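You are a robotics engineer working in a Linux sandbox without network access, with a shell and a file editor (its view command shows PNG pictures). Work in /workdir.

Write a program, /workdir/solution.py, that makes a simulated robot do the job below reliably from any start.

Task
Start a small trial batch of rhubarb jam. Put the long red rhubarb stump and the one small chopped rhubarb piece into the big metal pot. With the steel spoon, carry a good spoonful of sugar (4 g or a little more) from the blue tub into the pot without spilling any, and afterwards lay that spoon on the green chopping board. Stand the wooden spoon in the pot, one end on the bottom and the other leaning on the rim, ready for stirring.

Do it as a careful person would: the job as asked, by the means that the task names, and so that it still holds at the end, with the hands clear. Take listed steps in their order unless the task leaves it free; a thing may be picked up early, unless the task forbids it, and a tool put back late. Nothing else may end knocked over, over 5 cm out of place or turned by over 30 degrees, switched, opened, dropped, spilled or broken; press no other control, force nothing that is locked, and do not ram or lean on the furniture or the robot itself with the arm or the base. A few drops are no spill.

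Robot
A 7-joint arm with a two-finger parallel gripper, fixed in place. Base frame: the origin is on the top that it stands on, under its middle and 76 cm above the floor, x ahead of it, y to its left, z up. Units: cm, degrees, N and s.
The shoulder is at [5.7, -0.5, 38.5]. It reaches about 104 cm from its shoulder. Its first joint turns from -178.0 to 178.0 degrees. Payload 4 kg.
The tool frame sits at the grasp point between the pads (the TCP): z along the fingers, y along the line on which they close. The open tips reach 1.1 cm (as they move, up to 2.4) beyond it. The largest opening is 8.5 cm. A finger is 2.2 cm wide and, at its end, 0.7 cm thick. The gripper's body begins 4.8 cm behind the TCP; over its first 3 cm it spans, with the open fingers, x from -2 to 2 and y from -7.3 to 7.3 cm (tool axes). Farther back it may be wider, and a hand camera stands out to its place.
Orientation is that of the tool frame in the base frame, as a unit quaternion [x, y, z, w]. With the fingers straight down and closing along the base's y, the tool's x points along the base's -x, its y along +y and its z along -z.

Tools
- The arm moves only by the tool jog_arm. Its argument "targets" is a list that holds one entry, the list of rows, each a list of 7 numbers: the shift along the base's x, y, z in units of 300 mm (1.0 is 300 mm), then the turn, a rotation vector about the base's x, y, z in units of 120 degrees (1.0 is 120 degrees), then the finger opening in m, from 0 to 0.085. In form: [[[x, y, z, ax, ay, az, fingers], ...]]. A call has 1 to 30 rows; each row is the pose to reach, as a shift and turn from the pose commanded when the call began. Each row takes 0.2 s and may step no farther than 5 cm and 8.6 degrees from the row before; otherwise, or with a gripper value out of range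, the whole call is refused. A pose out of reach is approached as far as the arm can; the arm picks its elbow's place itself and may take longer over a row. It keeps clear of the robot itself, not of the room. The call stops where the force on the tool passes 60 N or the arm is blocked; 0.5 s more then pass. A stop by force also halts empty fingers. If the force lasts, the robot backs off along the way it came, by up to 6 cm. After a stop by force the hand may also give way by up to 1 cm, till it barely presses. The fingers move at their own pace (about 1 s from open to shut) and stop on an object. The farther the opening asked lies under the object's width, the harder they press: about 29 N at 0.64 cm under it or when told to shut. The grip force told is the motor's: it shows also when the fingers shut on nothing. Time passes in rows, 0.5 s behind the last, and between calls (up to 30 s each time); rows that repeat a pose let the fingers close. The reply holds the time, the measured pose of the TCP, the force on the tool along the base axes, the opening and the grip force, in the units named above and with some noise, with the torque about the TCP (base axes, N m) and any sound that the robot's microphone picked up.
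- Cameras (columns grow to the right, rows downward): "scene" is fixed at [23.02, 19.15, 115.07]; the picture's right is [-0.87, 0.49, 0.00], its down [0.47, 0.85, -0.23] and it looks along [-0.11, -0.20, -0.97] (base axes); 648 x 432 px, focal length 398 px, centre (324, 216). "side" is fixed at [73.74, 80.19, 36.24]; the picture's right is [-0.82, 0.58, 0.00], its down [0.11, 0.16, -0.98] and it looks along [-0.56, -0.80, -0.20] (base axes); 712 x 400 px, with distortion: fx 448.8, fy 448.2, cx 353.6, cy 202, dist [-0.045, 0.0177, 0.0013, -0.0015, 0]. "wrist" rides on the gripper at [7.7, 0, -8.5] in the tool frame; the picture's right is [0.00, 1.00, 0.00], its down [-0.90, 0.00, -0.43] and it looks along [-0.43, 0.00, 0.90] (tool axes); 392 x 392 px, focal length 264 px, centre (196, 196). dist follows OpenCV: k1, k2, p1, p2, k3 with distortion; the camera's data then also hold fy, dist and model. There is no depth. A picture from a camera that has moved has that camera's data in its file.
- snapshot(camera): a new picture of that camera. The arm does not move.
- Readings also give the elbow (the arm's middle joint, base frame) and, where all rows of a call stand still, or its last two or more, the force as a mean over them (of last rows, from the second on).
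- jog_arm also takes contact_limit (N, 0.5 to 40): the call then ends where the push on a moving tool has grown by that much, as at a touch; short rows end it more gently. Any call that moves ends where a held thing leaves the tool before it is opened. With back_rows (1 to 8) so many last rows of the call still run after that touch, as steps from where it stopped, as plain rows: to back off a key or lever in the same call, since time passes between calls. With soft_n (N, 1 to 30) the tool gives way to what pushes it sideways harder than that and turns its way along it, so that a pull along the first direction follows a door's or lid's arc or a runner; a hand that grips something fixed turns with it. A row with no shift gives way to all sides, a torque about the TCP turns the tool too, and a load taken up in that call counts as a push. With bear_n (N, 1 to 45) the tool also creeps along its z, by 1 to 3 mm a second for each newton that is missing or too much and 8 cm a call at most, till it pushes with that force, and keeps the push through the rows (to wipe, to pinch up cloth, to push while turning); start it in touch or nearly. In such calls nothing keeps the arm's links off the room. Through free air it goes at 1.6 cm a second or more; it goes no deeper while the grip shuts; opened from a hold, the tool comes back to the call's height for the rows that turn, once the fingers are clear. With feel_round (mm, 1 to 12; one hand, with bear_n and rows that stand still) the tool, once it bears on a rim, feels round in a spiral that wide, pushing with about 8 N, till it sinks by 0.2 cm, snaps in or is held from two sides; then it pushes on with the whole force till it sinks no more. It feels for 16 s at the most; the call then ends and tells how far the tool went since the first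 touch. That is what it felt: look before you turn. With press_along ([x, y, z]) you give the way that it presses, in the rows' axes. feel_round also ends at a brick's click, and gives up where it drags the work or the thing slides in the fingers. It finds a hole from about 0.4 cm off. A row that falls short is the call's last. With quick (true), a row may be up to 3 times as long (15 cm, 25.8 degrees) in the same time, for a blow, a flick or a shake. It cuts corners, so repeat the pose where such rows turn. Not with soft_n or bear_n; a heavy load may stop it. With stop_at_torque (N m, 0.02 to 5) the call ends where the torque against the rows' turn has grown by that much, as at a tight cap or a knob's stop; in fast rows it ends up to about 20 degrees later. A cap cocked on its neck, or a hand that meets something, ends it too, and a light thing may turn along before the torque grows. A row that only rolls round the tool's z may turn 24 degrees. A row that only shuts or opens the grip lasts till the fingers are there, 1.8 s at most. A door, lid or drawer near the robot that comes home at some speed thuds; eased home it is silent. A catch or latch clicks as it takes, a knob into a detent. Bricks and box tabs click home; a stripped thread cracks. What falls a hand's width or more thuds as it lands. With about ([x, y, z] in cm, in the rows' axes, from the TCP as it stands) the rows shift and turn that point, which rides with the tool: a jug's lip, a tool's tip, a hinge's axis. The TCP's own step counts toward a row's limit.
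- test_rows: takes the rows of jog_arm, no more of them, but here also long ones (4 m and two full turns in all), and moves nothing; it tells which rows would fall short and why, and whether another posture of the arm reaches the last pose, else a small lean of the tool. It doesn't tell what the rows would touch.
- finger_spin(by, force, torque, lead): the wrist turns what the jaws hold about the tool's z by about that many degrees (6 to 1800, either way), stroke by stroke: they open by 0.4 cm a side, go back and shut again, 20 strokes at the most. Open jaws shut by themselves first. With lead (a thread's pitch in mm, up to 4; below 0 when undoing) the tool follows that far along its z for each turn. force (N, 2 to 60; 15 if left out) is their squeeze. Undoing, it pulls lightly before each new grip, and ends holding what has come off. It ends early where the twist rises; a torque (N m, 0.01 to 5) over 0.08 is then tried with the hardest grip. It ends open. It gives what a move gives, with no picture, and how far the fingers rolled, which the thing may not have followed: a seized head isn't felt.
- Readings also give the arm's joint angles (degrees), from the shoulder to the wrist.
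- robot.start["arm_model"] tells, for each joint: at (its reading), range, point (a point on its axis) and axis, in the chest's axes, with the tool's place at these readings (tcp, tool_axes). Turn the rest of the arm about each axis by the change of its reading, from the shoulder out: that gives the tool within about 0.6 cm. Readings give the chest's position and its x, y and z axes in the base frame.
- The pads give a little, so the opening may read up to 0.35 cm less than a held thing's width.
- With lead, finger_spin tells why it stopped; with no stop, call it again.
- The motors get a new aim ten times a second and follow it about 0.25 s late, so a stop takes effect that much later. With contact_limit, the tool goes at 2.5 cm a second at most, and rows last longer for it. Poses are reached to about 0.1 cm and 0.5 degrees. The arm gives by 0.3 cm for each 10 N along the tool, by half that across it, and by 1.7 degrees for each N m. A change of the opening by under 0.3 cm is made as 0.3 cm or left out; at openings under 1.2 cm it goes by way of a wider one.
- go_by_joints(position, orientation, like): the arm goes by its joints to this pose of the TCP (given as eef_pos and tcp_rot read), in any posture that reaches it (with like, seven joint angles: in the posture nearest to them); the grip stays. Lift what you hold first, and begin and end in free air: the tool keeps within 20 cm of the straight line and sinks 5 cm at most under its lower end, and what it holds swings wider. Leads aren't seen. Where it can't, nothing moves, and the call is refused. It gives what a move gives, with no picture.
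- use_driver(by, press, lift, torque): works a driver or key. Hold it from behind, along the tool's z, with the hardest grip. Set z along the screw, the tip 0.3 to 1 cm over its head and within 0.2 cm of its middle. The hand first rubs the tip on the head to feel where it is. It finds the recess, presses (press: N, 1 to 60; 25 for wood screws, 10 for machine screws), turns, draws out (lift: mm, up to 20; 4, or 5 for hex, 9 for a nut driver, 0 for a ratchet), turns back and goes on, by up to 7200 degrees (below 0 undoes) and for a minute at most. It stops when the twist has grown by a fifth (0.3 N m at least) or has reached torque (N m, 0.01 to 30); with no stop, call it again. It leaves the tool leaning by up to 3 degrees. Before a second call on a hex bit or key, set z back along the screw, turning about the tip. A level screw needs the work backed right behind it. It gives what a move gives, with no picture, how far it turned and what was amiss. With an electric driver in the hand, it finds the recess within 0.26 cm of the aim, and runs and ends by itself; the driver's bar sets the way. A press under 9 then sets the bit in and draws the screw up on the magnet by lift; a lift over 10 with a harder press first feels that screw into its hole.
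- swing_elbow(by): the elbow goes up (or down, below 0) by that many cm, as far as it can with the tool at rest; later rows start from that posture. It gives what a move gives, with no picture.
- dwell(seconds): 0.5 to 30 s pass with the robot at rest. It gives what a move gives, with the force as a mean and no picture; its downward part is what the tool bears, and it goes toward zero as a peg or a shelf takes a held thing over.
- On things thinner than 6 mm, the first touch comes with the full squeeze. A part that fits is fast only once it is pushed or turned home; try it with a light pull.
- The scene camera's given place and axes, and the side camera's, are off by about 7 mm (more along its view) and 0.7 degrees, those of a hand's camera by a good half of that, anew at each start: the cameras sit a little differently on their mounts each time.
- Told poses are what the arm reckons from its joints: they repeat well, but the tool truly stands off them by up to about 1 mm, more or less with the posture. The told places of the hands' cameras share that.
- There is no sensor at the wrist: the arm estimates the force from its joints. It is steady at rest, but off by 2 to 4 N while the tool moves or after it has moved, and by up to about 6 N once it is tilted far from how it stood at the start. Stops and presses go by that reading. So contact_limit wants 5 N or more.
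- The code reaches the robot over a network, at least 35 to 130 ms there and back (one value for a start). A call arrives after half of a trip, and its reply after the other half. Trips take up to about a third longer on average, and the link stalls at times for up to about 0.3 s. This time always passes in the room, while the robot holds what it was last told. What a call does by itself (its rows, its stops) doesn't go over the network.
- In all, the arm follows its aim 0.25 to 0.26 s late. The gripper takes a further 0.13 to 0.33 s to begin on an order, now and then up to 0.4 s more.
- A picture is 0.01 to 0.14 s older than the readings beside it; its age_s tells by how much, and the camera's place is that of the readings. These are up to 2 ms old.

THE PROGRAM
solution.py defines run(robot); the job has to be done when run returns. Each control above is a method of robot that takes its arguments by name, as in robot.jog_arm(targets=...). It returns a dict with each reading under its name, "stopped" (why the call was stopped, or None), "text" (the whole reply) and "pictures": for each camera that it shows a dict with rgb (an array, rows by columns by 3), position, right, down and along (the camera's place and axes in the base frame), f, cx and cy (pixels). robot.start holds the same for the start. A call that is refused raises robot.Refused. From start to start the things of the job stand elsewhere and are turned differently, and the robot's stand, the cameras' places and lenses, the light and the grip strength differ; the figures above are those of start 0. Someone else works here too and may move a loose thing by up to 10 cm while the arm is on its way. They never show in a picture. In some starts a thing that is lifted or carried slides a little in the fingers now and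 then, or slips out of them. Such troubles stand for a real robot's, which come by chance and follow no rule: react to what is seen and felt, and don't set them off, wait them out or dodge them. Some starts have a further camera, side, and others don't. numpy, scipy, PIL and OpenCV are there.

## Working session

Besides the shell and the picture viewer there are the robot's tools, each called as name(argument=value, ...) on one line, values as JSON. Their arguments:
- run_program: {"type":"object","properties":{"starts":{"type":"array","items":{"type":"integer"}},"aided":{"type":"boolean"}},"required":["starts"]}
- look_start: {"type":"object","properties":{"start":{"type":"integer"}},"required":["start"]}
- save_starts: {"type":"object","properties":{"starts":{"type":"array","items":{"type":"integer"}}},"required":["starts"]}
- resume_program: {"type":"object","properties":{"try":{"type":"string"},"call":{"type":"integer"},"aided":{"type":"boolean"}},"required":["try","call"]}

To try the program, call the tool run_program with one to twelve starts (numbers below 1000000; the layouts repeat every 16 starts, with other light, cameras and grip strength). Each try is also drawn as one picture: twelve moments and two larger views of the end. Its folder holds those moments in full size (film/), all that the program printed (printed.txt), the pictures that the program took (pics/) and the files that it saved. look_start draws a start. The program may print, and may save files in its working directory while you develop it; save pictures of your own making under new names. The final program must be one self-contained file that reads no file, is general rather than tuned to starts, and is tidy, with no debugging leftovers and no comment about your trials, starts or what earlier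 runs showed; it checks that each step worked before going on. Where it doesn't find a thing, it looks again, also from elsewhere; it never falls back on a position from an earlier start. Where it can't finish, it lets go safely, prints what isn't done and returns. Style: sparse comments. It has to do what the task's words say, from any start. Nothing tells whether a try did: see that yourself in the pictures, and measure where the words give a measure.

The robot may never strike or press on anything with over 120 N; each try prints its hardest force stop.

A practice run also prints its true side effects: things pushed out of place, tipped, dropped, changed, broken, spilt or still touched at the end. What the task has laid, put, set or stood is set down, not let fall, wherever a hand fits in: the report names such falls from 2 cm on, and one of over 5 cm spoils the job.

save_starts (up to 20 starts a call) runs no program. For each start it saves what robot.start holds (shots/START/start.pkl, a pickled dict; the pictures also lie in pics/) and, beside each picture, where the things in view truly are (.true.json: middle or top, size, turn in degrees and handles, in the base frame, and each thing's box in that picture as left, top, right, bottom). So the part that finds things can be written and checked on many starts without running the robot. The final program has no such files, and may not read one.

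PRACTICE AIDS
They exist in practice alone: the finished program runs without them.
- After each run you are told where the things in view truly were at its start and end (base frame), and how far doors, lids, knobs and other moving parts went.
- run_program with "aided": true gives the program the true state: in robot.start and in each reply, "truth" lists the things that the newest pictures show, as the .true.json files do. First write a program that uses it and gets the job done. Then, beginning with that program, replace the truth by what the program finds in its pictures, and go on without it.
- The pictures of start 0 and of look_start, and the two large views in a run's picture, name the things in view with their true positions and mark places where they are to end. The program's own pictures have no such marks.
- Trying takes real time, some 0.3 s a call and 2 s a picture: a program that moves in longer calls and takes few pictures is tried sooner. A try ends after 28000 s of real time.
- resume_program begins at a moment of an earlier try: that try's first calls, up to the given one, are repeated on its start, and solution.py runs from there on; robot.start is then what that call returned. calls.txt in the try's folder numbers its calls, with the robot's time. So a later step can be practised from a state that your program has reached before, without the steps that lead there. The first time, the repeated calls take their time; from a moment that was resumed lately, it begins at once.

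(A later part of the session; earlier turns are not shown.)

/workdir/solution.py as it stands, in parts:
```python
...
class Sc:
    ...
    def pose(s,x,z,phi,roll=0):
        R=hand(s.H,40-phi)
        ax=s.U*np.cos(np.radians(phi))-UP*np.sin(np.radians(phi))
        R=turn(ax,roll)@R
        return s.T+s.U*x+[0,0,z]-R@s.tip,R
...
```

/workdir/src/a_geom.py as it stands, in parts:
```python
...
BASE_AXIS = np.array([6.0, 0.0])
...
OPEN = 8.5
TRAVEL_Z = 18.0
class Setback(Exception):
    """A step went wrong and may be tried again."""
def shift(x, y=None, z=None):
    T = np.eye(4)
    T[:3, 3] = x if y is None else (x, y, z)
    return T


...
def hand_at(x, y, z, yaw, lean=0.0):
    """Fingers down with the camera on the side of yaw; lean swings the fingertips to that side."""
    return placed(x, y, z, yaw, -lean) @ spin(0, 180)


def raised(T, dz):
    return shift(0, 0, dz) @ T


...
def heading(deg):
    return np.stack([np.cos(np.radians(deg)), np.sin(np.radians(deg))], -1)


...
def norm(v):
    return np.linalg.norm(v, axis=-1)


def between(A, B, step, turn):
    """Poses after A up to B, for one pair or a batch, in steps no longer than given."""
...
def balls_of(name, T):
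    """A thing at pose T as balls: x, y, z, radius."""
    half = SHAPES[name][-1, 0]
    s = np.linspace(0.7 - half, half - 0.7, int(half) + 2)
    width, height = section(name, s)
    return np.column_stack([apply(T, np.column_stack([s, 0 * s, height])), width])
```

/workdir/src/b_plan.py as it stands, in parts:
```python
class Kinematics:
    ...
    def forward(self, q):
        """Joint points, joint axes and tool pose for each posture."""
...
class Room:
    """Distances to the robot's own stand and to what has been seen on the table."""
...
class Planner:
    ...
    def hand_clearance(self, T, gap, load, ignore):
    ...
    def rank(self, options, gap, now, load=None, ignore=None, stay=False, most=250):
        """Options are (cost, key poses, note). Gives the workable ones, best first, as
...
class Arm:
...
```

```bash
cd /workdir; ls; ls src dev runs; cat src/a_geom.py
```

```text
dev
pics
runs
shots
solution.py
src
start0
dev:
base.py
cam.py
kin.py
mont.py
sc.py
t1.py
t2.py
t3.py
t4.py
t5.py
tip.py
tk.py

runs:
002_start3
004_start7
005_start12
006_start12
007_start12
008_start12
009_start12
010_start12
011_start12
012_start12

src:
a_geom.py
b_plan.py
"""Start a trial batch of rhubarb jam. Lengths are in cm, angles in degrees, poses are 4 x 4 matrices."""
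import itertools

import cv2
import numpy as np
from scipy import ndimage
from scipy.spatial import cKDTree
from scipy.spatial.transform import Rotation as Rot

STUMP, PIECE, STEEL, WOOD = "rhubarb stump", "rhubarb piece", "steel spoon", "wooden spoon"
POT, TUB, BOARD = "pot", "sugar tub", "chopping board"

POT_R, POT_H, POT_FLOOR = 11.5, 16.0, 0.5
TUB_R, TUB_H = 6.1, 14.5
BOARD_H = 0.8

# Outlines of the things as they lie: place along the length, half width, height of that edge.
SHAPES = {
    STUMP: np.array([[-3.7, 1.1, 1.0], [0, 1.1, 1.0], [3.7, 1.1, 1.0]]),
    PIECE: np.array([[-1.0, 1.0, 1.0], [1.0, 1.0, 1.0]]),
    STEEL: np.array([[-9.45, .35, .3], [-8.6, .66, .2], [-7, .68, .2], [-4.7, .6, .45], [-2, .48, .95],
                     [.5, .36, 1.45], [2.2, .3, 1.7], [3.3, .33, 1.5], [3.7, .95, 1.45], [4.5, 1.6, 1.4],
                     [6, 1.95, 1.3], [7.5, 1.7, 1.25], [8.7, 1.1, 1.2], [9.45, .35, 1.15]]),
    WOOD: np.array([[-14.95, .55, .6], [5.8, .55, .7], [7, 1.1, .9], [8.5, 2.05, 1.1], [10.8, 2.4, 1.2],
                    [13, 1.95, 1.3], [14.4, 1.1, 1.3], [14.95, .4, 1.3]]),
}
STEEL_TIP = np.array([9.45, 0, 1.15])
WOOD_TIP = np.array([14.8, 0, 0.8])

BASE_AXIS = np.array([6.0, 0.0])
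FINGER_REACH = 2.35
OPEN = 8.5
TRAVEL_Z = 18.0


class Setback(Exception):
    """A step went wrong and may be tried again."""


def shift(x, y=None, z=None):
    T = np.eye(4)
    T[:3, 3] = x if y is None else (x, y, z)
    return T


def spin(axis, deg):
    T = np.eye(4)
    i, j = (axis + 1) % 3, (axis + 2) % 3
    T[i, i] = T[j, j] = np.cos(np.radians(deg))
    T[j, i] = np.sin(np.radians(deg))
    T[i, j] = -T[j, i]
    return T


def placed(x, y, z, yaw=0.0, pitch=0.0):
    return shift(x, y, z) @ spin(2, yaw) @ spin(1, pitch)


def hand_at(x, y, z, yaw, lean=0.0):
    """Fingers down with the camera on the side of yaw; lean swings the fingertips to that side."""
    return placed(x, y, z, yaw, -lean) @ spin(0, 180)


def raised(T, dz):
    return shift(0, 0, dz) @ T


def apply(T, pts):
    return pts @ np.swapaxes(T[..., :3, :3], -1, -2) + T[..., None, :3, 3]


def yaw_of(T):
    return np.degrees(np.arctan2(T[1, 0], T[0, 0]))


def heading(deg):
    return np.stack([np.cos(np.radians(deg)), np.sin(np.radians(deg))], -1)


def wrap(deg):
    return (deg + 180) % 360 - 180


def norm(v):
    return np.linalg.norm(v, axis=-1)


def between(A, B, step, turn):
    """Poses after A up to B, for one pair or a batch, in steps no longer than given."""
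    A, B = A.reshape(-1, 4, 4), B.reshape(-1, 4, 4)
    move = B[:, :3, 3] - A[:, :3, 3]
    swing = Rot.from_matrix(B[:, :3, :3] @ A[:, :3, :3].transpose(0, 2, 1)).as_rotvec()
    n = int(np.ceil(max(norm(move).max() / step, np.degrees(norm(swing).max()) / turn, 1e-6)))
    out = np.repeat(A[:, None], n, 1)
    for k in range(n):
        out[:, k, :3, 3] += move * (k + 1) / n
        out[:, k, :3, :3] = Rot.from_rotvec(swing * (k + 1) / n).as_matrix() @ A[:, :3, :3]
    return out


def section(name, s):
    shape = SHAPES[name]
    return np.interp(s, shape[:, 0], shape[:, 1]), np.interp(s, shape[:, 0], shape[:, 2])


def balls_of(name, T):
    """A thing at pose T as balls: x, y, z, radius."""
    half = SHAPES[name][-1, 0]
    s = np.linspace(0.7 - half, half - 0.7, int(half) + 2)
    width, height = section(name, s)
    return np.column_stack([apply(T, np.column_stack([s, 0 * s, height])), width])
```

```bash
cd /workdir; cat src/b_plan.py; cat dev/tk.py dev/cam.py dev/mont.py; cat solution.py
```

```text
class Kinematics:
    def __init__(self, start):
        model = start["arm_model"]
        chest = np.array(start["chest axes"], float).T
        origin = np.array(start["chest position"], float)
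        self.zero = np.array(model["at"], float)
        self.limits = np.array(model["range"], float)
        self.points = np.array(model["point"], float) @ chest.T + origin
        axes = np.array(model["axis"], float) @ chest.T
        self.axes = axes / norm(axes)[:, None]
        self.tcp = chest @ np.array(model["tcp"], float) + origin
        self.tool = Rot.from_matrix(chest @ np.array(model["tool_axes"], float).T).as_matrix()
        self.cross = np.array([[[0, -z, y], [z, 0, -x], [-y, x, 0]] for x, y, z in self.axes])

    def forward(self, q):
        """Joint points, joint axes and tool pose for each posture."""
        a = np.radians(np.reshape(q, (-1, 7)) - self.zero)[..., None, None]
        turns = np.eye(3) + np.sin(a) * self.cross + (1 - np.cos(a)) * (self.cross @ self.cross)
        T = np.tile(np.eye(4), (len(a), 1, 1))
        R, t = T[:, :3, :3], T[:, :3, 3]
        points, axes = np.empty((2, len(a), 7, 3))
        for j in range(7):
            points[:, j], axes[:, j] = R @ self.points[j] + t, R @ self.axes[j]
            R = R @ turns[:, j]
            t = points[:, j] - R @ self.points[j]
        T[:, :3, :3], T[:, :3, 3] = R @ self.tool, R @ self.tcp + t
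        return points, axes, T

    def solve(self, q, goal, rounds):
        """Least joint motion toward the goals; also tells which were reached."""
        for _ in range(rounds):
            points, axes, T = self.forward(q)
            swing = Rot.from_matrix(goal[:, :3, :3] @ T[:, :3, :3].transpose(0, 2, 1)).as_rotvec()
            error = np.hstack([(goal[:, :3, 3] - T[:, :3, 3]) / 30, swing])
            J = np.concatenate([np.cross(axes, T[:, None, :3, 3] - points) / 30, axes], 2)
            step = J @ np.linalg.solve(J.transpose(0, 2, 1) @ J + 1e-4 * np.eye(6), error[..., None])
            q = q + np.degrees(step[..., 0]).clip(-25, 25)
        return q, norm(error) < 0.03

    def postures(self, goals):
        """Postures for each goal over a fan of elbow places, with the index of their goal."""
        shoulder, elbow, wrist = self.points[[1, 3, 5]]
        upper, fore = norm(elbow - shoulder), norm(wrist - elbow)
        swings = np.radians([-60, -40, -20, 0, 20, 40, 60])
        index = np.repeat(np.arange(len(goals)), len(swings))
        swing = np.tile(swings, len(goals))[:, None]
        G = goals[index]
        reach = G[:, :3, 3] - G[:, :3, 2] * norm(self.tcp - wrist) - (*BASE_AXIS, shoulder[2])
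        span = norm(reach).clip(upper - fore + 1, upper + fore - 0.1)[:, None]
        along = reach / norm(reach)[:, None]
        side = np.cross(along, [1e-6, 0, 1])
        side /= norm(side)[:, None]
        near = (upper ** 2 - fore ** 2 + span ** 2) / (2 * span)
        out = np.cos(swing) * np.cross(side, along) + np.sin(swing) * side
        arm = near * along + np.sqrt(upper ** 2 - near ** 2) * out
        q1, q2 = np.arctan2(arm[:, 1], arm[:, 0]), np.arccos(arm[:, 2] / upper)
        lower = Rot.from_euler("ZY", np.column_stack([q1, q2])).inv().apply(span * along - arm)
        q3, q4 = np.arctan2(lower[:, 1], lower[:, 0]), np.arccos((lower[:, 2] / fore).clip(-1, 1))
        R = (Rot.from_euler("ZY", np.column_stack([q1, q2])) * Rot.from_euler("ZY", np.column_stack([q3, q4])))
        W = R.inv().as_matrix() @ G[:, :3, :3] @ spin(2, 180)[:3, :3]
        q5, q6 = np.arctan2(W[:, 1, 2], W[:, 0, 2]), np.arccos(W[:, 2, 2].clip(-1, 1))
        q7 = np.arctan2(W[:, 2, 1], -W[:, 2, 0])
        q = np.degrees(np.column_stack([q1, q2, -q3, q4, -q5, q6, -q7]))
        q = np.vstack([q, q * [1, -1, 1, 1, 1, 1, 1] + [180, 0, 180, 0, 0, 0, 0]])
        q = wrap(np.vstack([q, q * [1, 1, 1, 1, 1, -1, 1] + [0, 0, 0, 0, 180, 0, 180]]))
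        index = np.tile(index, 4)
        keep = (abs(q[:, 2]) < 110) & (abs(q[:, 4]) < 110) & (self.slack(q) > 0)
        if not keep.any():
            return q[keep], index[keep]
        q, reached = self.solve(q[keep], goals[index[keep]], 5)
        return q[reached], index[keep][reached]

    def slack(self, q):
        room = np.minimum(q - self.limits[:, 0], self.limits[:, 1] - q)
        return (room * [1, 1, 1, 2.5, 1, 1, 1]).min(-1)


def hand_balls(gap):
    """The hand's body and its fingertips as balls in the tool frame."""
    body = [(0, 0, -31, 6.3), (0, 0, -26, 5), (0, 0, -21, 4.4), (0, 0, -16.5, 4.4), (0, 0, -12, 4.2),
            (0, 0, -7.8, 3.2), (8.1, 0, -9.7, 2), (5, 0, -11.2, 1.3), (5.6, 0, -15.5, 2.3), (-4.1, 0, -10.2, 2.4)]
    tips = []
    for s in (-1, 1):
        body += [(5.6, 3 * s, -15.5, 2.3), (0, 3.5 * s, -9, 2.2), (0, s * (4.1 + 0.15 * gap), -6.7, 2.2),
                 (0, s * (gap / 2 + 1.7), -3.4, 2)]
        tips += [(x, s * (gap / 2 + 0.5), z, 0.8) for x in (-0.5, 0.5) for z in (-0.5, 1.6)]
    return np.array(body, float), np.array(tips, float)


class Room:
    """Distances to the robot's own stand and to what has been seen on the table."""

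    def __init__(self):
        self.things = {}
        self.clutter = None

    @staticmethod
    def post(p, xy, radius, low, high):
        out = np.stack([norm(p[..., :2] - xy) - radius, np.maximum(low - p[..., 2], p[..., 2] - high)])
        return np.hypot(*out.clip(0)) + out.max(0).clip(None, 0)

    def to_stand(self, p):
        plate = abs(p - [0.95, 4.3, 8.4]) - [10.7, 17.6, 1.7]
        return np.min([norm(plate.clip(0)) + plate.max(-1).clip(None, 0), self.post(p, (0, 0), 11, -5, 7),
                       self.post(p, (-6, 16.5), 3, 7, 80), self.post(p, (-4, 16.5), 9, 73, 100)], 0)

    def to_column(self, p):
        return np.minimum(self.post(p, BASE_AXIS, 5.5, 7, 30), self.post(p, BASE_AXIS, 7, 27, 44))

    def to_all(self, p, ignore):
        d = [self.to_stand(p)]
        for name, T in self.things.items():
            if name == ignore or name == BOARD:
                continue
            if name in (POT, TUB):
                radius, height, taper = (POT_R, POT_H, 0) if name == POT else (TUB_R, TUB_H, 0.1)
                wall = radius - taper * (height - p[..., 2]).clip(0)
                d.append(np.hypot(norm(p[..., :2] - T[:2, 3]) - wall, (p[..., 2] - height).clip(0)) - 0.15)
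            if name == POT:
                local = abs(apply(np.linalg.inv(T), p.reshape(-1, 3)).reshape(p.shape) - [0, 0, 14.6])
                d.append(norm((abs(local - [14.3, 0, 0]) - [2.7, 5, 1]).clip(0)))
            if name in SHAPES:
                balls = balls_of(name, T)
                far, which = cKDTree(balls[:, :3]).query(p)
                d.append(far - balls[which, 3])
        if self.clutter is not None:
            d.append(self.clutter.query(p, distance_upper_bound=14)[0] - 1.0)
        return np.min(d, 0)


class Planner:
    MARGIN = 1.0

    def __init__(self, kin, room):
        self.kin, self.room = kin, room
        self.rng = np.random.default_rng(0)

    def hand_clearance(self, T, gap, load, ignore):
        body, tips = hand_balls(gap)
        tips = tips if load is None else np.vstack([tips, load])
        balls = np.vstack([body, tips])
        p = apply(T, balls[:, :3])
        d = np.minimum(self.room.to_all(p, ignore), self.room.to_column(p)) - balls[:, 3]
        above = p[..., 2] - balls[:, 3]
        n = len(body)
        return np.minimum(np.minimum(d, above)[..., :n].min(-1), d[..., n:].min(-1) + 0.7), above.min(-1)

    def arm_clearance(self, points):
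        shoulder, elbow, wrist = points[:, 1, None], points[:, 3, None], points[:, 5, None]
        upper = shoulder + np.linspace(0.25, 1, 6)[:, None] * (elbow - shoulder)
        fore = elbow + np.linspace(0.2, 0.8, 4)[:, None] * (wrist - elbow)
        p = np.concatenate([upper, fore], 1)
        radius = np.array([5.2, 5, 5, 5, 5.5, 7, 5.5, 5, 4.8, 5])
        return (np.minimum(self.room.to_all(p, None), p[..., 2]) - radius).min(-1)

    def rank(self, options, gap, now, load=None, ignore=None, stay=False, most=250):
        """Options are (cost, key poses, note). Gives the workable ones, best first, as
        (cost, key poses, note, first posture); with stay they have to start from the posture now."""
        keys = np.array([o[1] for o in options])
        cost = np.array([o[0] for o in options], float)
        live = np.flatnonzero(self.hand_clearance(keys, gap, load, ignore)[0].min(1) > self.MARGIN)
        if not len(live):
            return []
        keys = keys[live]
        poses = np.concatenate([keys[:, :1]] + [between(keys[:, k], keys[:, k + 1], 3, 10)
                                                for k in range(keys.shape[1] - 1)], 1)
        clear = self.hand_clearance(poses, gap, load, ignore)[0]
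        cost = cost[live] + 1.5 * (4 - clear).clip(0).mean(1) + 0.5 * (4 - clear.min(1)).clip(0)
        cost[clear.min(1) <= self.MARGIN] = np.inf
        order = np.argsort(cost)[:np.isfinite(cost).sum()]
        for first in range(0, len(order), most):
            batch = order[first:first + most]
            if stay:
                start, which = np.tile(now, (len(batch), 1)), np.arange(len(batch))
            else:
                start, which = self.kin.postures(poses[batch, 0])
            which = batch[which]
            total = cost[which] + self.follow(start, poses, which)
            total += (abs(start - now) * [1, 1, 0.7, 1, 0.5, 0.7, 0.5]).sum(1) / 200
            ranked = {}
            for i in np.argsort(total)[:np.isfinite(total).sum()]:
                ranked.setdefault(which[i], (total[i], keys[which[i]], options[live[which[i]]][2], start[i]))
            if ranked:
                return list(ranked.values())
        return []

    def follow(self, q, poses, which):
        """What it costs each posture to follow its poses; infinite where it can't."""
        cost = np.full(len(q), np.inf)
        live, worst = np.arange(len(q)), np.zeros(len(q))
        for k in range(poses.shape[1]):
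            if not len(live):
                return cost
            new, reached = self.kin.solve(q, poses[which[live], k], 3)
            slack, clear = self.kin.slack(new), self.arm_clearance(self.kin.forward(new)[0])
            strain = (25 - slack).clip(0) / 12 + (5 - clear).clip(0) / 2 + (new[:, [2, 4]] ** 2).sum(1) / 9000
            good = reached & (slack > 5) & (clear > self.MARGIN) & (abs(new - q).max(1) < 24)
            q, live, worst = new[good], live[good], np.maximum(worst, strain)[good]
        cost[live] = worst
        return cost

    def route(self, start, goal, gap, load, ignore):
        """Postures to pass on straight lines in joint space, or None."""
        def judge(q):
            points, _, T = self.kin.forward(q)
            clear, low = self.hand_clearance(T, gap, load, ignore)
            return np.minimum(clear, self.arm_clearance(points)), low, -T[:, 2, 2], T[:, :3, 3]

        clear, low, upright, ends = judge(np.array([start, goal]))
        floor = min(low.min() - 0.5, self.floor)

        def free(a, b, margin):
            q = np.linspace(a, b, int(abs(b - a).max() / 4) + 2)
            c, z, up, tcp = judge(q)
            need = np.minimum(margin, (clear - 0.3 + 0.2 * norm(tcp[:, None] - ends)).min(1))
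            return bool(((c > need) & (z > floor) & (up > upright.min() - 0.25)).all())

        for margin, spread, count in ((3.5, 12, 1), (3.5, 25, 1), (3.5, 25, 2), (1.5, 20, 1), (1.5, 35, 2)):
            if free(start, goal, margin):
                return [goal]
            share = np.sort(self.rng.uniform(0.1, 0.9, (300, count, 1)), 1)
            vias = start + share * (goal - start) + self.rng.normal(0, spread, (300, count, 7))
            c, z, _, _ = judge(vias)
            good = ((c > margin) & (z > floor)).reshape(300, count) & (self.kin.slack(vias) > 5)
            routes = [np.vstack([start, v, goal]) for v in vias[good.all(1)]]
            routes.sort(key=lambda r: norm(np.diff(judge(r)[3], axis=0)).sum() + norm(np.diff(r, axis=0)).sum() / 4)
            for r in routes[:40]:
                if all(free(a, b, margin) for a, b in zip(r, r[1:])):
                    return list(r[1:])
        return None

    floor = TRAVEL_Z


class Arm:
    def __init__(self, robot, planner):
        self.robot, self.planner = robot, planner
        self.aim = OPEN
        self.held, self.in_hand = None, None
        self.note(robot.start)

    def note(self, reply):
        self.pose = shift(np.array(reply["eef_pos"], float))
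        self.pose[:3, :3] = Rot.from_quat(reply["tcp_rot"]).as_matrix()
        self.q = np.array(reply["joint angles"], float)
        self.gap = reply["finger_gap"]
        self.stopped = reply["stopped"]
        if self.held and self.gap < 0.25:
            name, self.held = self.held, None
            raise Setback(f"the {name} slipped out of the fingers")

    @property
    def load(self):
        return balls_of(self.held, self.in_hand) if self.held else None

    def send(self, poses, **options):
        rows = [[*(T[:3, 3] - self.pose[:3, 3]) / 30,
                 *Rot.from_matrix(T[:3, :3] @ self.pose[:3, :3].T).as_rotvec(degrees=True) / 120,
                 self.aim / 100] for T in poses]
        self.note(self.robot.jog_arm(targets=[np.array(rows).tolist()], **options))

    def jog(self, keys, step=2.5, turn=6.0, touch=None):
        """Follow key poses. With touch (N) a contact ends the move; tells whether one did."""
        keys = [self.pose, *keys]
        poses = np.concatenate([between(a, b, step, turn)[0] for a, b in zip(keys, keys[1:])])
        for part in np.array_split(poses, -(-len(poses) // 30)):
            self.send(part, **({"contact_limit": touch} if touch else {}))
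            if self.stopped and touch:
                return True
            if self.stopped:
                raise Setback(f"the arm was stopped: {self.stopped}")
            if norm(self.pose[:3, 3] - part[-1][:3, 3]) > 1.0:
                raise Setback("the arm fell short of its aim")
        return False

    def fingers(self, gap):
        self.aim = gap
        self.send([self.pose] * 3)

    def travel(self, goal):
        route = self.planner.route(self.q, goal, self.gap, self.load, self.held)
        if route is None:
            raise Setback("no clear way for the arm")
        for a, b in zip([self.q, *route], route):
            legs = int(np.ceil((abs(b - a) / [45, 45, 60, 45, 60, 45, 120]).max()))
            for q in np.linspace(a, b, legs + 1)[1:]:
                T = self.planner.kin.forward(q)[2][0]
                self.note(self.robot.go_by_joints(position=T[:3, 3].tolist(), like=q.tolist(),
                                                  orientation=Rot.from_matrix(T[:3, :3]).as_quat().tolist()))
                if self.stopped:
                    raise Setback(f"the arm was stopped: {self.stopped}")
import pickle,time
exec(open('src/a_geom.py').read()+open('src/b_plan.py').read())
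np.set_printoptions(precision=1,suppress=True,linewidth=200)
st=pickle.load(open('shots/3/start.pkl','rb'))
k=Kinematics(st)
G=np.array([hand_at(40,0,45,0),hand_at(10,30,5,160,40),hand_at(18,-20,20,50,-20)])
q,i=k.postures(G)
for a,b in zip(q,i): print(b,a,norm(k.forward(a)[2][0][:3,3]-G[b][:3,3]))
import json,numpy as np,cv2
from PIL import Image
def load(path):
    d=json.load(open(path.replace('.png','.json')))
    d={k:(np.array(v) if isinstance(v,list) else v) for k,v in d.items()}
    d['rgb']=np.array(Image.open(path).convert('RGB'))
    return d
def ray(c,u,v):
    x=(u-c['cx'])/c['f'];y=(v-c['cy'])/c.get('fy',c['f'])
    if 'dist' in c:
        x,y=cv2.undistortPoints(np.array([[[x,y]]],float),np.eye(3),np.array(c['dist'],float))[0,0]
    return c['along']+x*c['right']+y*c['down']
def onplane(c,u,v,k,val):
    r=ray(c,u,v);t=(val-c['position'][k])/r[k]
    return c['position']+t*r
def tri(obs):
    A=np.zeros((3,3));b=np.zeros(3)
    for c,u,v in obs:
        r=ray(c,u,v);r/=np.linalg.norm(r);M=np.eye(3)-np.outer(r,r);A+=M;b+=M@c['position']
    return np.linalg.solve(A,b)
import sys,glob
from PIL import Image, ImageDraw
def mont(files,out,cols=3,scale=1.,crop=None):
    ims=[]
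    for f in files:
        im=Image.open(f).convert('RGB')
        if crop: im=im.crop(crop)
        if scale!=1: im=im.resize((int(im.width*scale),int(im.height*scale)),Image.LANCZOS)
        ImageDraw.Draw(im).text((3,3),'/'.join(f.split('/')[-3::2]),fill=(255,255,0))
        ims.append(im)
    w=max(i.width for i in ims);h=max(i.height for i in ims)
    rows=(len(ims)+cols-1)//cols
    M=Image.new('RGB',(cols*w,rows*h))
    for i,im in enumerate(ims): M.paste(im,((i%cols)*w,(i//cols)*h))
    M.save(out)
if __name__=='__main__':
    out=sys.argv[1];cols=int(sys.argv[2]);scale=float(sys.argv[3])
    crop=None;fs=sys.argv[4:]
    if fs[0].startswith('crop='): crop=tuple(map(int,fs[0][5:].split(',')));fs=fs[1:]
    mont(fs,out,cols,scale,crop)
import time
import numpy as np
import cv2
from scipy.spatial.transform import Rotation as Rot

UP = np.array([0., 0., 1.])

def unit(v):
    v = np.asarray(v, float)
    return v / np.linalg.norm(v)

def heading(deg):
    a = np.radians(deg)
    return np.array([np.cos(a), np.sin(a), 0.])

def turn(axis, deg):
    return Rot.from_rotvec(unit(axis) * np.radians(deg)).as_matrix()

def hand(yaw, lean=0.):
    """Fingers down, camera toward yaw; a positive lean swings the fingertips toward yaw."""
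    x = heading(yaw)
    R = np.column_stack([x, np.cross(-UP, x), -UP])
    return turn(R[:, 1], lean) @ R

class Arm:
    def __init__(s, robot):
        s.robot = robot
        s.gap = 0.085
        s.take(robot.start)
    def take(s, r):
        s.r = r
        s.p = np.array(r['eef_pos'], float)
        s.R = Rot.from_quat(r['tcp_rot']).as_matrix()
        s.q = np.array(r['joint angles'], float)
        return r
    def move(s, p=None, R=None, gap=None, step=4., astep=7., hold=0, **kw):
        p = s.p if p is None else np.array(p, float)
        R = s.R if R is None else R
        if gap is not None: s.gap = gap / 100
        rv = Rot.from_matrix(R @ s.R.T).as_rotvec(degrees=True)
        n = int(max(1, np.ceil(np.linalg.norm(p - s.p) / step), np.ceil(np.linalg.norm(rv) / astep)))
        if n + hold > 30:
            s.move((s.p + p) / 2, Rot.from_rotvec(rv / 2, degrees=True).as_matrix() @ s.R, None, step, astep, 0, **kw)
            if s.r['stopped']: return s.r
            return s.move(p, R, None, step, astep, hold, **kw)
        rows = [[*((p - s.p) * k / n / 30), *(rv * k / n / 120), s.gap] for k in list(range(1, n + 1)) + [n] * hold]
        return s.take(s.robot.jog_arm(targets=[[[float(v) for v in r] for r in rows]], **kw))
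TIP=np.array([8.5,0.02,9.04])
def path(a, poses, **kw):
    for i in range(0,len(poses),30):
        rows=[[*((p-a.p)/30),*(Rot.from_matrix(R@a.R.T).as_rotvec(degrees=True)/120),a.gap] for p,R in poses[i:i+30]]
        a.take(a.robot.jog_arm(targets=[[[float(v) for v in r] for r in rows]],**kw))
        if a.r['stopped']: break
    return a.r
class Sc:
    def __init__(s,robot):
        np.set_printoptions(precision=2,suppress=True,linewidth=200)
        s.robot=robot; s.a=Arm(robot); s.a.gap=0
        s.tip=TIP; s.H=50; s.T=np.array([18,-20,0.]); s.U=heading(50)
        t=s.a.p+s.a.R@s.tip
        s.k=np.array([(t-s.T)@s.U,t[2],40-np.degrees(np.arcsin(s.a.R[:,2]@s.U)),0])
        print('now',s.k)
    def pose(s,x,z,phi,roll=0):
        R=hand(s.H,40-phi)
        ax=s.U*np.cos(np.radians(phi))-UP*np.sin(np.radians(phi))
        R=turn(ax,roll)@R
        return s.T+s.U*x+[0,0,z]-R@s.tip,R
    def go(s,*keys,snap=True):
        ps=[]
        for *k,n in keys:
            k=np.array(list(k)+[0]*(4-len(k)),float)
            ps+=[s.pose(*(s.k+(k-s.k)*t)) for t in np.linspace(0,1,n+1)[1:]]
            s.k=k
        t0=time.time(); r=path(s.a,ps); print(s.k,s.a.p-ps[-1][0],s.a.q,r['stopped'],r['finger_gap'],round(time.time()-t0))
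        if snap: s.robot.snapshot(camera='wrist')
def run(robot):
    s=Sc(robot)
    E=44
    s.go((2.5,17.5,0,12))
    s.go((1,17,45,8),(-1.2,11.5,62,6),(-0.3,8.8,58,4),(2,7.8,47,5),(3.3,8.2,E,5),(3.3,12.5,E,8),(3.3,12.5,E,2),snap=False)
    s.go((3,14.5,20,5),(2.5,17.5,0,6))
```

View /workdir/start0/pics/000_scene.png

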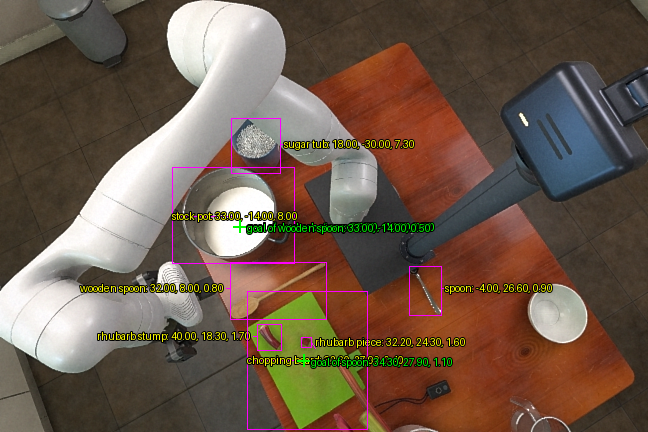

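```bash
cd /workdir; ls runs/*/pics | head -120; cat shots/4/pics/000_scene.true.json | head -80; cat runs/004_start7/calls.txt | head -40
```

```text
runs/002_start3/pics:
000_scene.json
000_scene.png
000_side.json
000_side.png
000_wrist.json
000_wrist.png
002_side.json
002_side.png
004_side.json
004_side.png
007_side.json
007_side.png
008_wrist.json
008_wrist.png
010_side.json
010_side.png
013_wrist.json
013_wrist.png
015_wrist.json
015_wrist.png
017_wrist.json
017_wrist.png
021_wrist.json
021_wrist.png
024_wrist.json
024_wrist.png
026_wrist.json
026_wrist.png

runs/004_start7/pics:
000_scene.json
000_scene.png
000_side.json
000_side.png
000_wrist.json
000_wrist.png
029_side.json
029_side.png
030_scene.json
030_scene.png

runs/005_start12/pics:
000_scene.json
000_scene.png
000_side.json
000_side.png
000_wrist.json
000_wrist.png
007_wrist.json
007_wrist.png
010_wrist.json
010_wrist.png
015_wrist.json
015_wrist.png
020_wrist.json
020_wrist.png
022_wrist.json
022_wrist.png
024_wrist.json
024_wrist.png
028_side.json
028_side.png
029_wrist.json
029_wrist.png

runs/006_start12/pics:
000_scene.json
000_scene.png
000_side.json
000_side.png
000_wrist.json
000_wrist.png
007_wrist.json
007_wrist.png
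011_wrist.json
011_wrist.png
014_wrist.json
014_wrist.png
016_wrist.json
016_wrist.png
019_wrist.json
019_wrist.png
024_side.json
024_side.png
025_wrist.json
025_wrist.png

runs/007_start12/pics:
000_scene.json
000_scene.png
000_side.json
000_side.png
000_wrist.json
000_wrist.png
007_wrist.json
007_wrist.png
016_wrist.json
016_wrist.png
023_wrist.json
023_wrist.png
026_wrist.json
026_wrist.png
028_wrist.json
028_wrist.png
030_wrist.json
030_wrist.png
033_wrist.json
033_wrist.png
035_wrist.json
035_wrist.png
037_wrist.json
037_wrist.png
040_wrist.json
040_wrist.png
041_scene.json
041_scene.png

runs/008_start12/pics:
042_wrist.json
{"time_s": 0.0, "things": [{"name": "rhubarb stump", "centre": [16.7, 40.0, 1.7], "size": [7.8, 3.2, 1.7], "yaw": 14.0, "tilt": 0, "foot_top_z": [0.8, 2.5], "box": [425, 236, 459, 263]}, {"name": "stock pot", "centre": [49.0, 33.0, 8.0], "size": [33.9, 23.3, 16.0], "yaw": 45.0, "tilt": 0, "foot_top_z": [0.0, 16.0], "handles": [[60.1, 44.1, 14.6], [37.9, 21.9, 14.6]], "box": [220, 169, 350, 332]}, {"name": "rhubarb piece", "centre": [10.7, 32.2, 1.6], "size": [2.1, 2.0, 1.6], "yaw": 35.0, "tilt": 0, "foot_top_z": [0.8, 2.4], "box": [446, 202, 459, 215]}, {"name": "spoon", "centre": [22.9, 1.4, 0.9], "size": [18.9, 3.9, 1.8], "yaw": -175.0, "tilt": 0, "foot_top_z": [0.0, 1.8], "handles": [[25.5, 1.6, 0.8]], "box": [321, 90, 394, 123]}, {"name": "sugar tub", "centre": [65.0, 18.0, 7.3], "size": [12.6, 12.3, 14.5], "yaw": 0.0, "tilt": 0, "foot_top_z": [0.0, 14.5], "box": [153, 169, 227, 244]}, {"name": "chopping board", "centre": [7.1, 32.6, 0.4], "size": [29.8, 23.8, 0.8], "yaw": 1.0, "tilt": 0, "foot_top_z": [0.0, 0.8], "box": [393, 148, 550, 277]}, {"name": "wooden spoon", "centre": [27.0, 32.0, 0.8], "size": [29.9, 4.8, 1.6], "yaw": 90.0, "tilt":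 0, "foot_top_z": [0.0, 1.6], "handles": [[27.0, 26.1, 0.6]], "box": [360, 169, 413, 294]}, {"name": "pot", "top": [49.0, 33.0, 0.5], "size": [16.8, 16.8], "yaw": 45.0}]}1 4.8 s jog_arm
2 7.0 s jog_arm
3 10.3 s jog_arm
4 13.5 s jog_arm
5 18.3 s jog_arm
6 20.5 s jog_arm
7 23.7 s jog_arm
8 26.9 s go_by_joints
9 32.7 s go_by_joints
10 43.5 s go_by_joints
11 46.8 s go_by_joints
12 51.6 s jog_arm
13 53.2 s jog_arm
14 53.3 s test_rows
15 53.4 s test_rows
16 53.5 s test_rows
17 53.6 s test_rows
18 53.7 s test_rows
19 55.5 s swing_elbow
20 58.5 s swing_elbow
21 58.5 s snapshot
22 58.6 s snapshot
```

View /workdir/start0/pics/000_side.png

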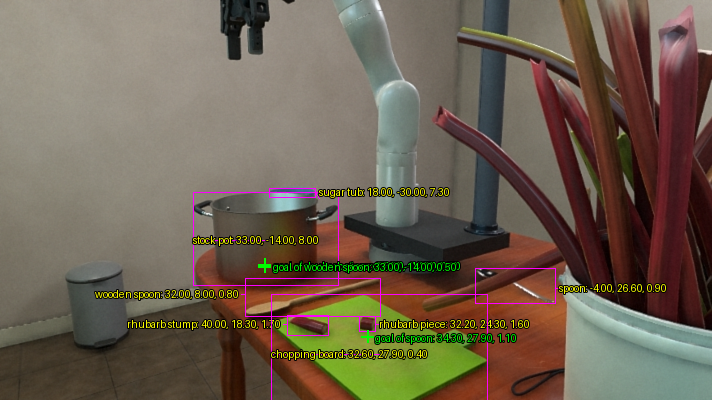

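```bash
cd /workdir; python dev/mont.py pics/m.png 4 1 runs/002_start3/pics/0{00,08,13,15,17,21,24,26}_wrist.png; cat runs/002_start3/pics/008_wrist.json
```

```text
{"position": [72.72, -5.01, 38.55], "right": [-0.0064, -1.0, 0.0023], "down": [-0.9018, 0.0067, 0.4322], "along": [-0.4322, 0.0007, -0.9017], "f": 264.0, "cx": 196.0, "cy": 196.0, "age_s": 0.072}
```

View /workdir/pics/m.png

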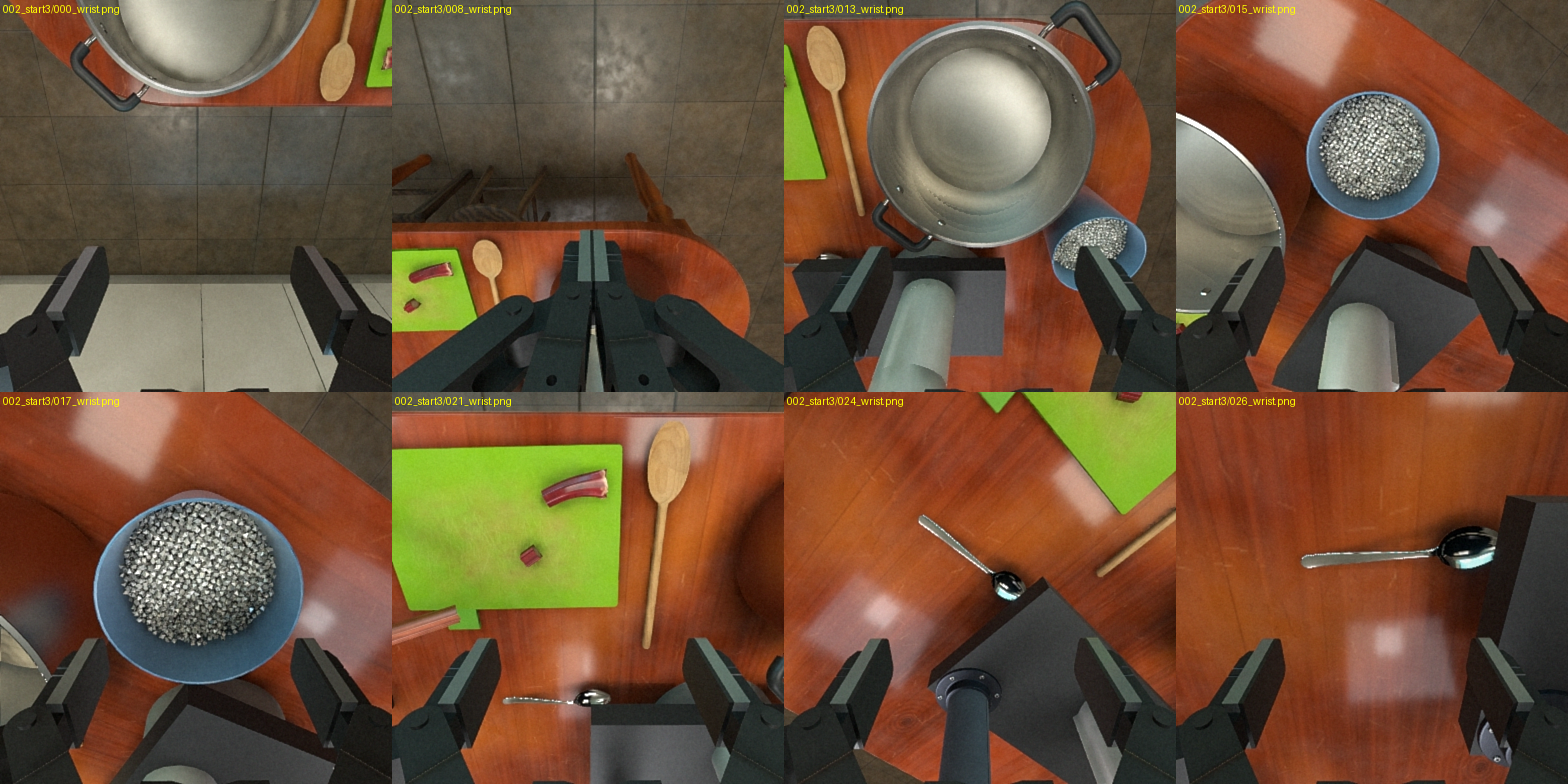

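```bash
cd /workdir; python - <<'E'
s=open('src/b_plan.py').read()
s=s.replace("floor = min(low.min() - 0.5, self.floor)","floor = min(low.min() - 0.5, floor)").replace("\n    floor = TRAVEL_Z\n","")
s=s.replace("def route(self, start, goal, gap, load, ignore):","def route(self, start, goal, gap, load, floor):").replace("clear, low = self.hand_clearance(T, gap, load, ignore)\n            return","clear, low = self.hand_clearance(T, gap, load, None)\n            return")
a=s.index("class Arm:")
s=s[:a]+'''class Arm:
    def __init__(self, robot):
        self.robot = robot
        self.kin = Kinematics(robot.start)
        self.aim = OPEN
        self.held, self.in_hand = None, None
        self.note(robot.start)

    def note(self, reply):
        self.pose = shift(np.array(reply["eef_pos"], float))
        self.pose[:3, :3] = Rot.from_quat(reply["tcp_rot"]).as_matrix()
        self.q = np.array(reply["joint angles"], float)
        self.gap = reply["finger_gap"]
        self.stopped = reply["stopped"]
        if self.held and self.gap < 0.25:
            name, self.held = self.held, None
            raise Setback(f"the {name} slipped out of the fingers")

    def call(self, control, **arguments):
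        try:
            self.note(control(**arguments))
        except self.robot.Refused as refusal:
            raise Setback(f"a move was refused: {refusal}")

    @property
    def load(self):
        return balls_of(self.held, self.in_hand) if self.held else None

    def send(self, poses, **options):
        rows = [[*(T[:3, 3] - self.pose[:3, 3]) / 30,
                 *Rot.from_matrix(T[:3, :3] @ self.pose[:3, :3].T).as_rotvec(degrees=True) / 120,
                 self.aim / 100] for T in poses]
        self.call(self.robot.jog_arm, targets=[np.array(rows).tolist()], **options)

    def jog(self, keys, step=2.5, turn=6.0, touch=None):
        """Follow key poses. With touch (N) a contact ends the move; tells whether one did."""
        keys = [self.pose, *keys]
        poses = np.concatenate([between(a, b, step, turn)[0] for a, b in zip(keys, keys[1:])])
        for part in np.array_split(poses, -(-len(poses) // 30)):
            self.send(part, **({"contact_limit": touch} if touch else {}))
            if self.stopped and touch:
                return True
            if self.stopped:
                raise Setback(f"the arm was stopped: {self.stopped}")
            if norm(self.pose[:3, 3] - part[-1][:3, 3]) > 1.0:
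                raise Setback("the arm fell short of its aim")
        return False

    def fingers(self, gap):
        self.aim = gap
        self.send([self.pose] * 3)

    def travel(self, route):
        for a, b in zip([self.q, *route], route):
            legs = int(np.ceil((abs(b - a) / [45, 45, 60, 45, 60, 45, 120]).max()))
            for q in np.linspace(a, b, legs + 1)[1:]:
                T = self.kin.forward(q)[2][0]
                self.call(self.robot.go_by_joints, position=T[:3, 3].tolist(), like=q.tolist(),
                          orientation=Rot.from_matrix(T[:3, :3]).as_quat().tolist())
                if self.stopped:
                    raise Setback(f"the arm was stopped: {self.stopped}")
'''
open('src/b_plan.py','w').write(s)
E
cat > dev/survey_try.py <<'E'

import pickle, time
def run(robot):
    np.set_printoptions(precision=1, suppress=True, linewidth=200)
    arm = Arm(robot); room = Room(); pl = Planner(arm.kin, room)
    log = []
    def snap(cam, kind):
        r = robot.snapshot(camera=cam)
        log.append(dict(kind=kind, cam=cam, view=r['pictures'][cam], pose=arm.pose.copy(), q=arm.q.copy(), gap=arm.gap, truth=r.get('truth')))
    print(arm.pose[:3,3], arm.q)
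    arm.jog([raised(arm.pose, 60 - arm.pose[2, 3])], 4)
    for az in (-35, 10, 55, 100, 145):
        t0 = time.time()
        opts = []
        for r, da, dy in itertools.product((36, 42), (0, -10, 10), (0, -25, 25)):
            T = hand_at(*(BASE_AXIS + r * heading(az + da)), 62, az + da + dy, 35)
            opts.append((abs(r - 36) / 6 + abs(da) / 10 + abs(dy) / 20, [T @ shift(0, -5, 0), T, T @ shift(4.5, 0, 2.15)], (r, da, dy)))
        ranked = pl.rank(opts, OPEN, arm.q)
        if not ranked:
            print(az, 'none'); continue
        c, keys, note, q = ranked[0]
        route = pl.route(arm.q, q, OPEN, None, 56)
        print(az, round(c, 2), note, q, None if route is None else len(route), round(time.time() - t0, 2))
        if route is None: continue
        arm.travel(route)
        snap('wrist', 'survey')
        for k in keys[1:]:
            arm.jog([k]); snap('wrist', 'survey')
        snap('scene', 'survey')
    pickle.dump(dict(log=log, start=robot.start), open('log.pkl', 'wb'))
E
cat src/a_geom.py src/b_plan.py dev/survey_try.py > solution.py
```

```text
(no output)
```

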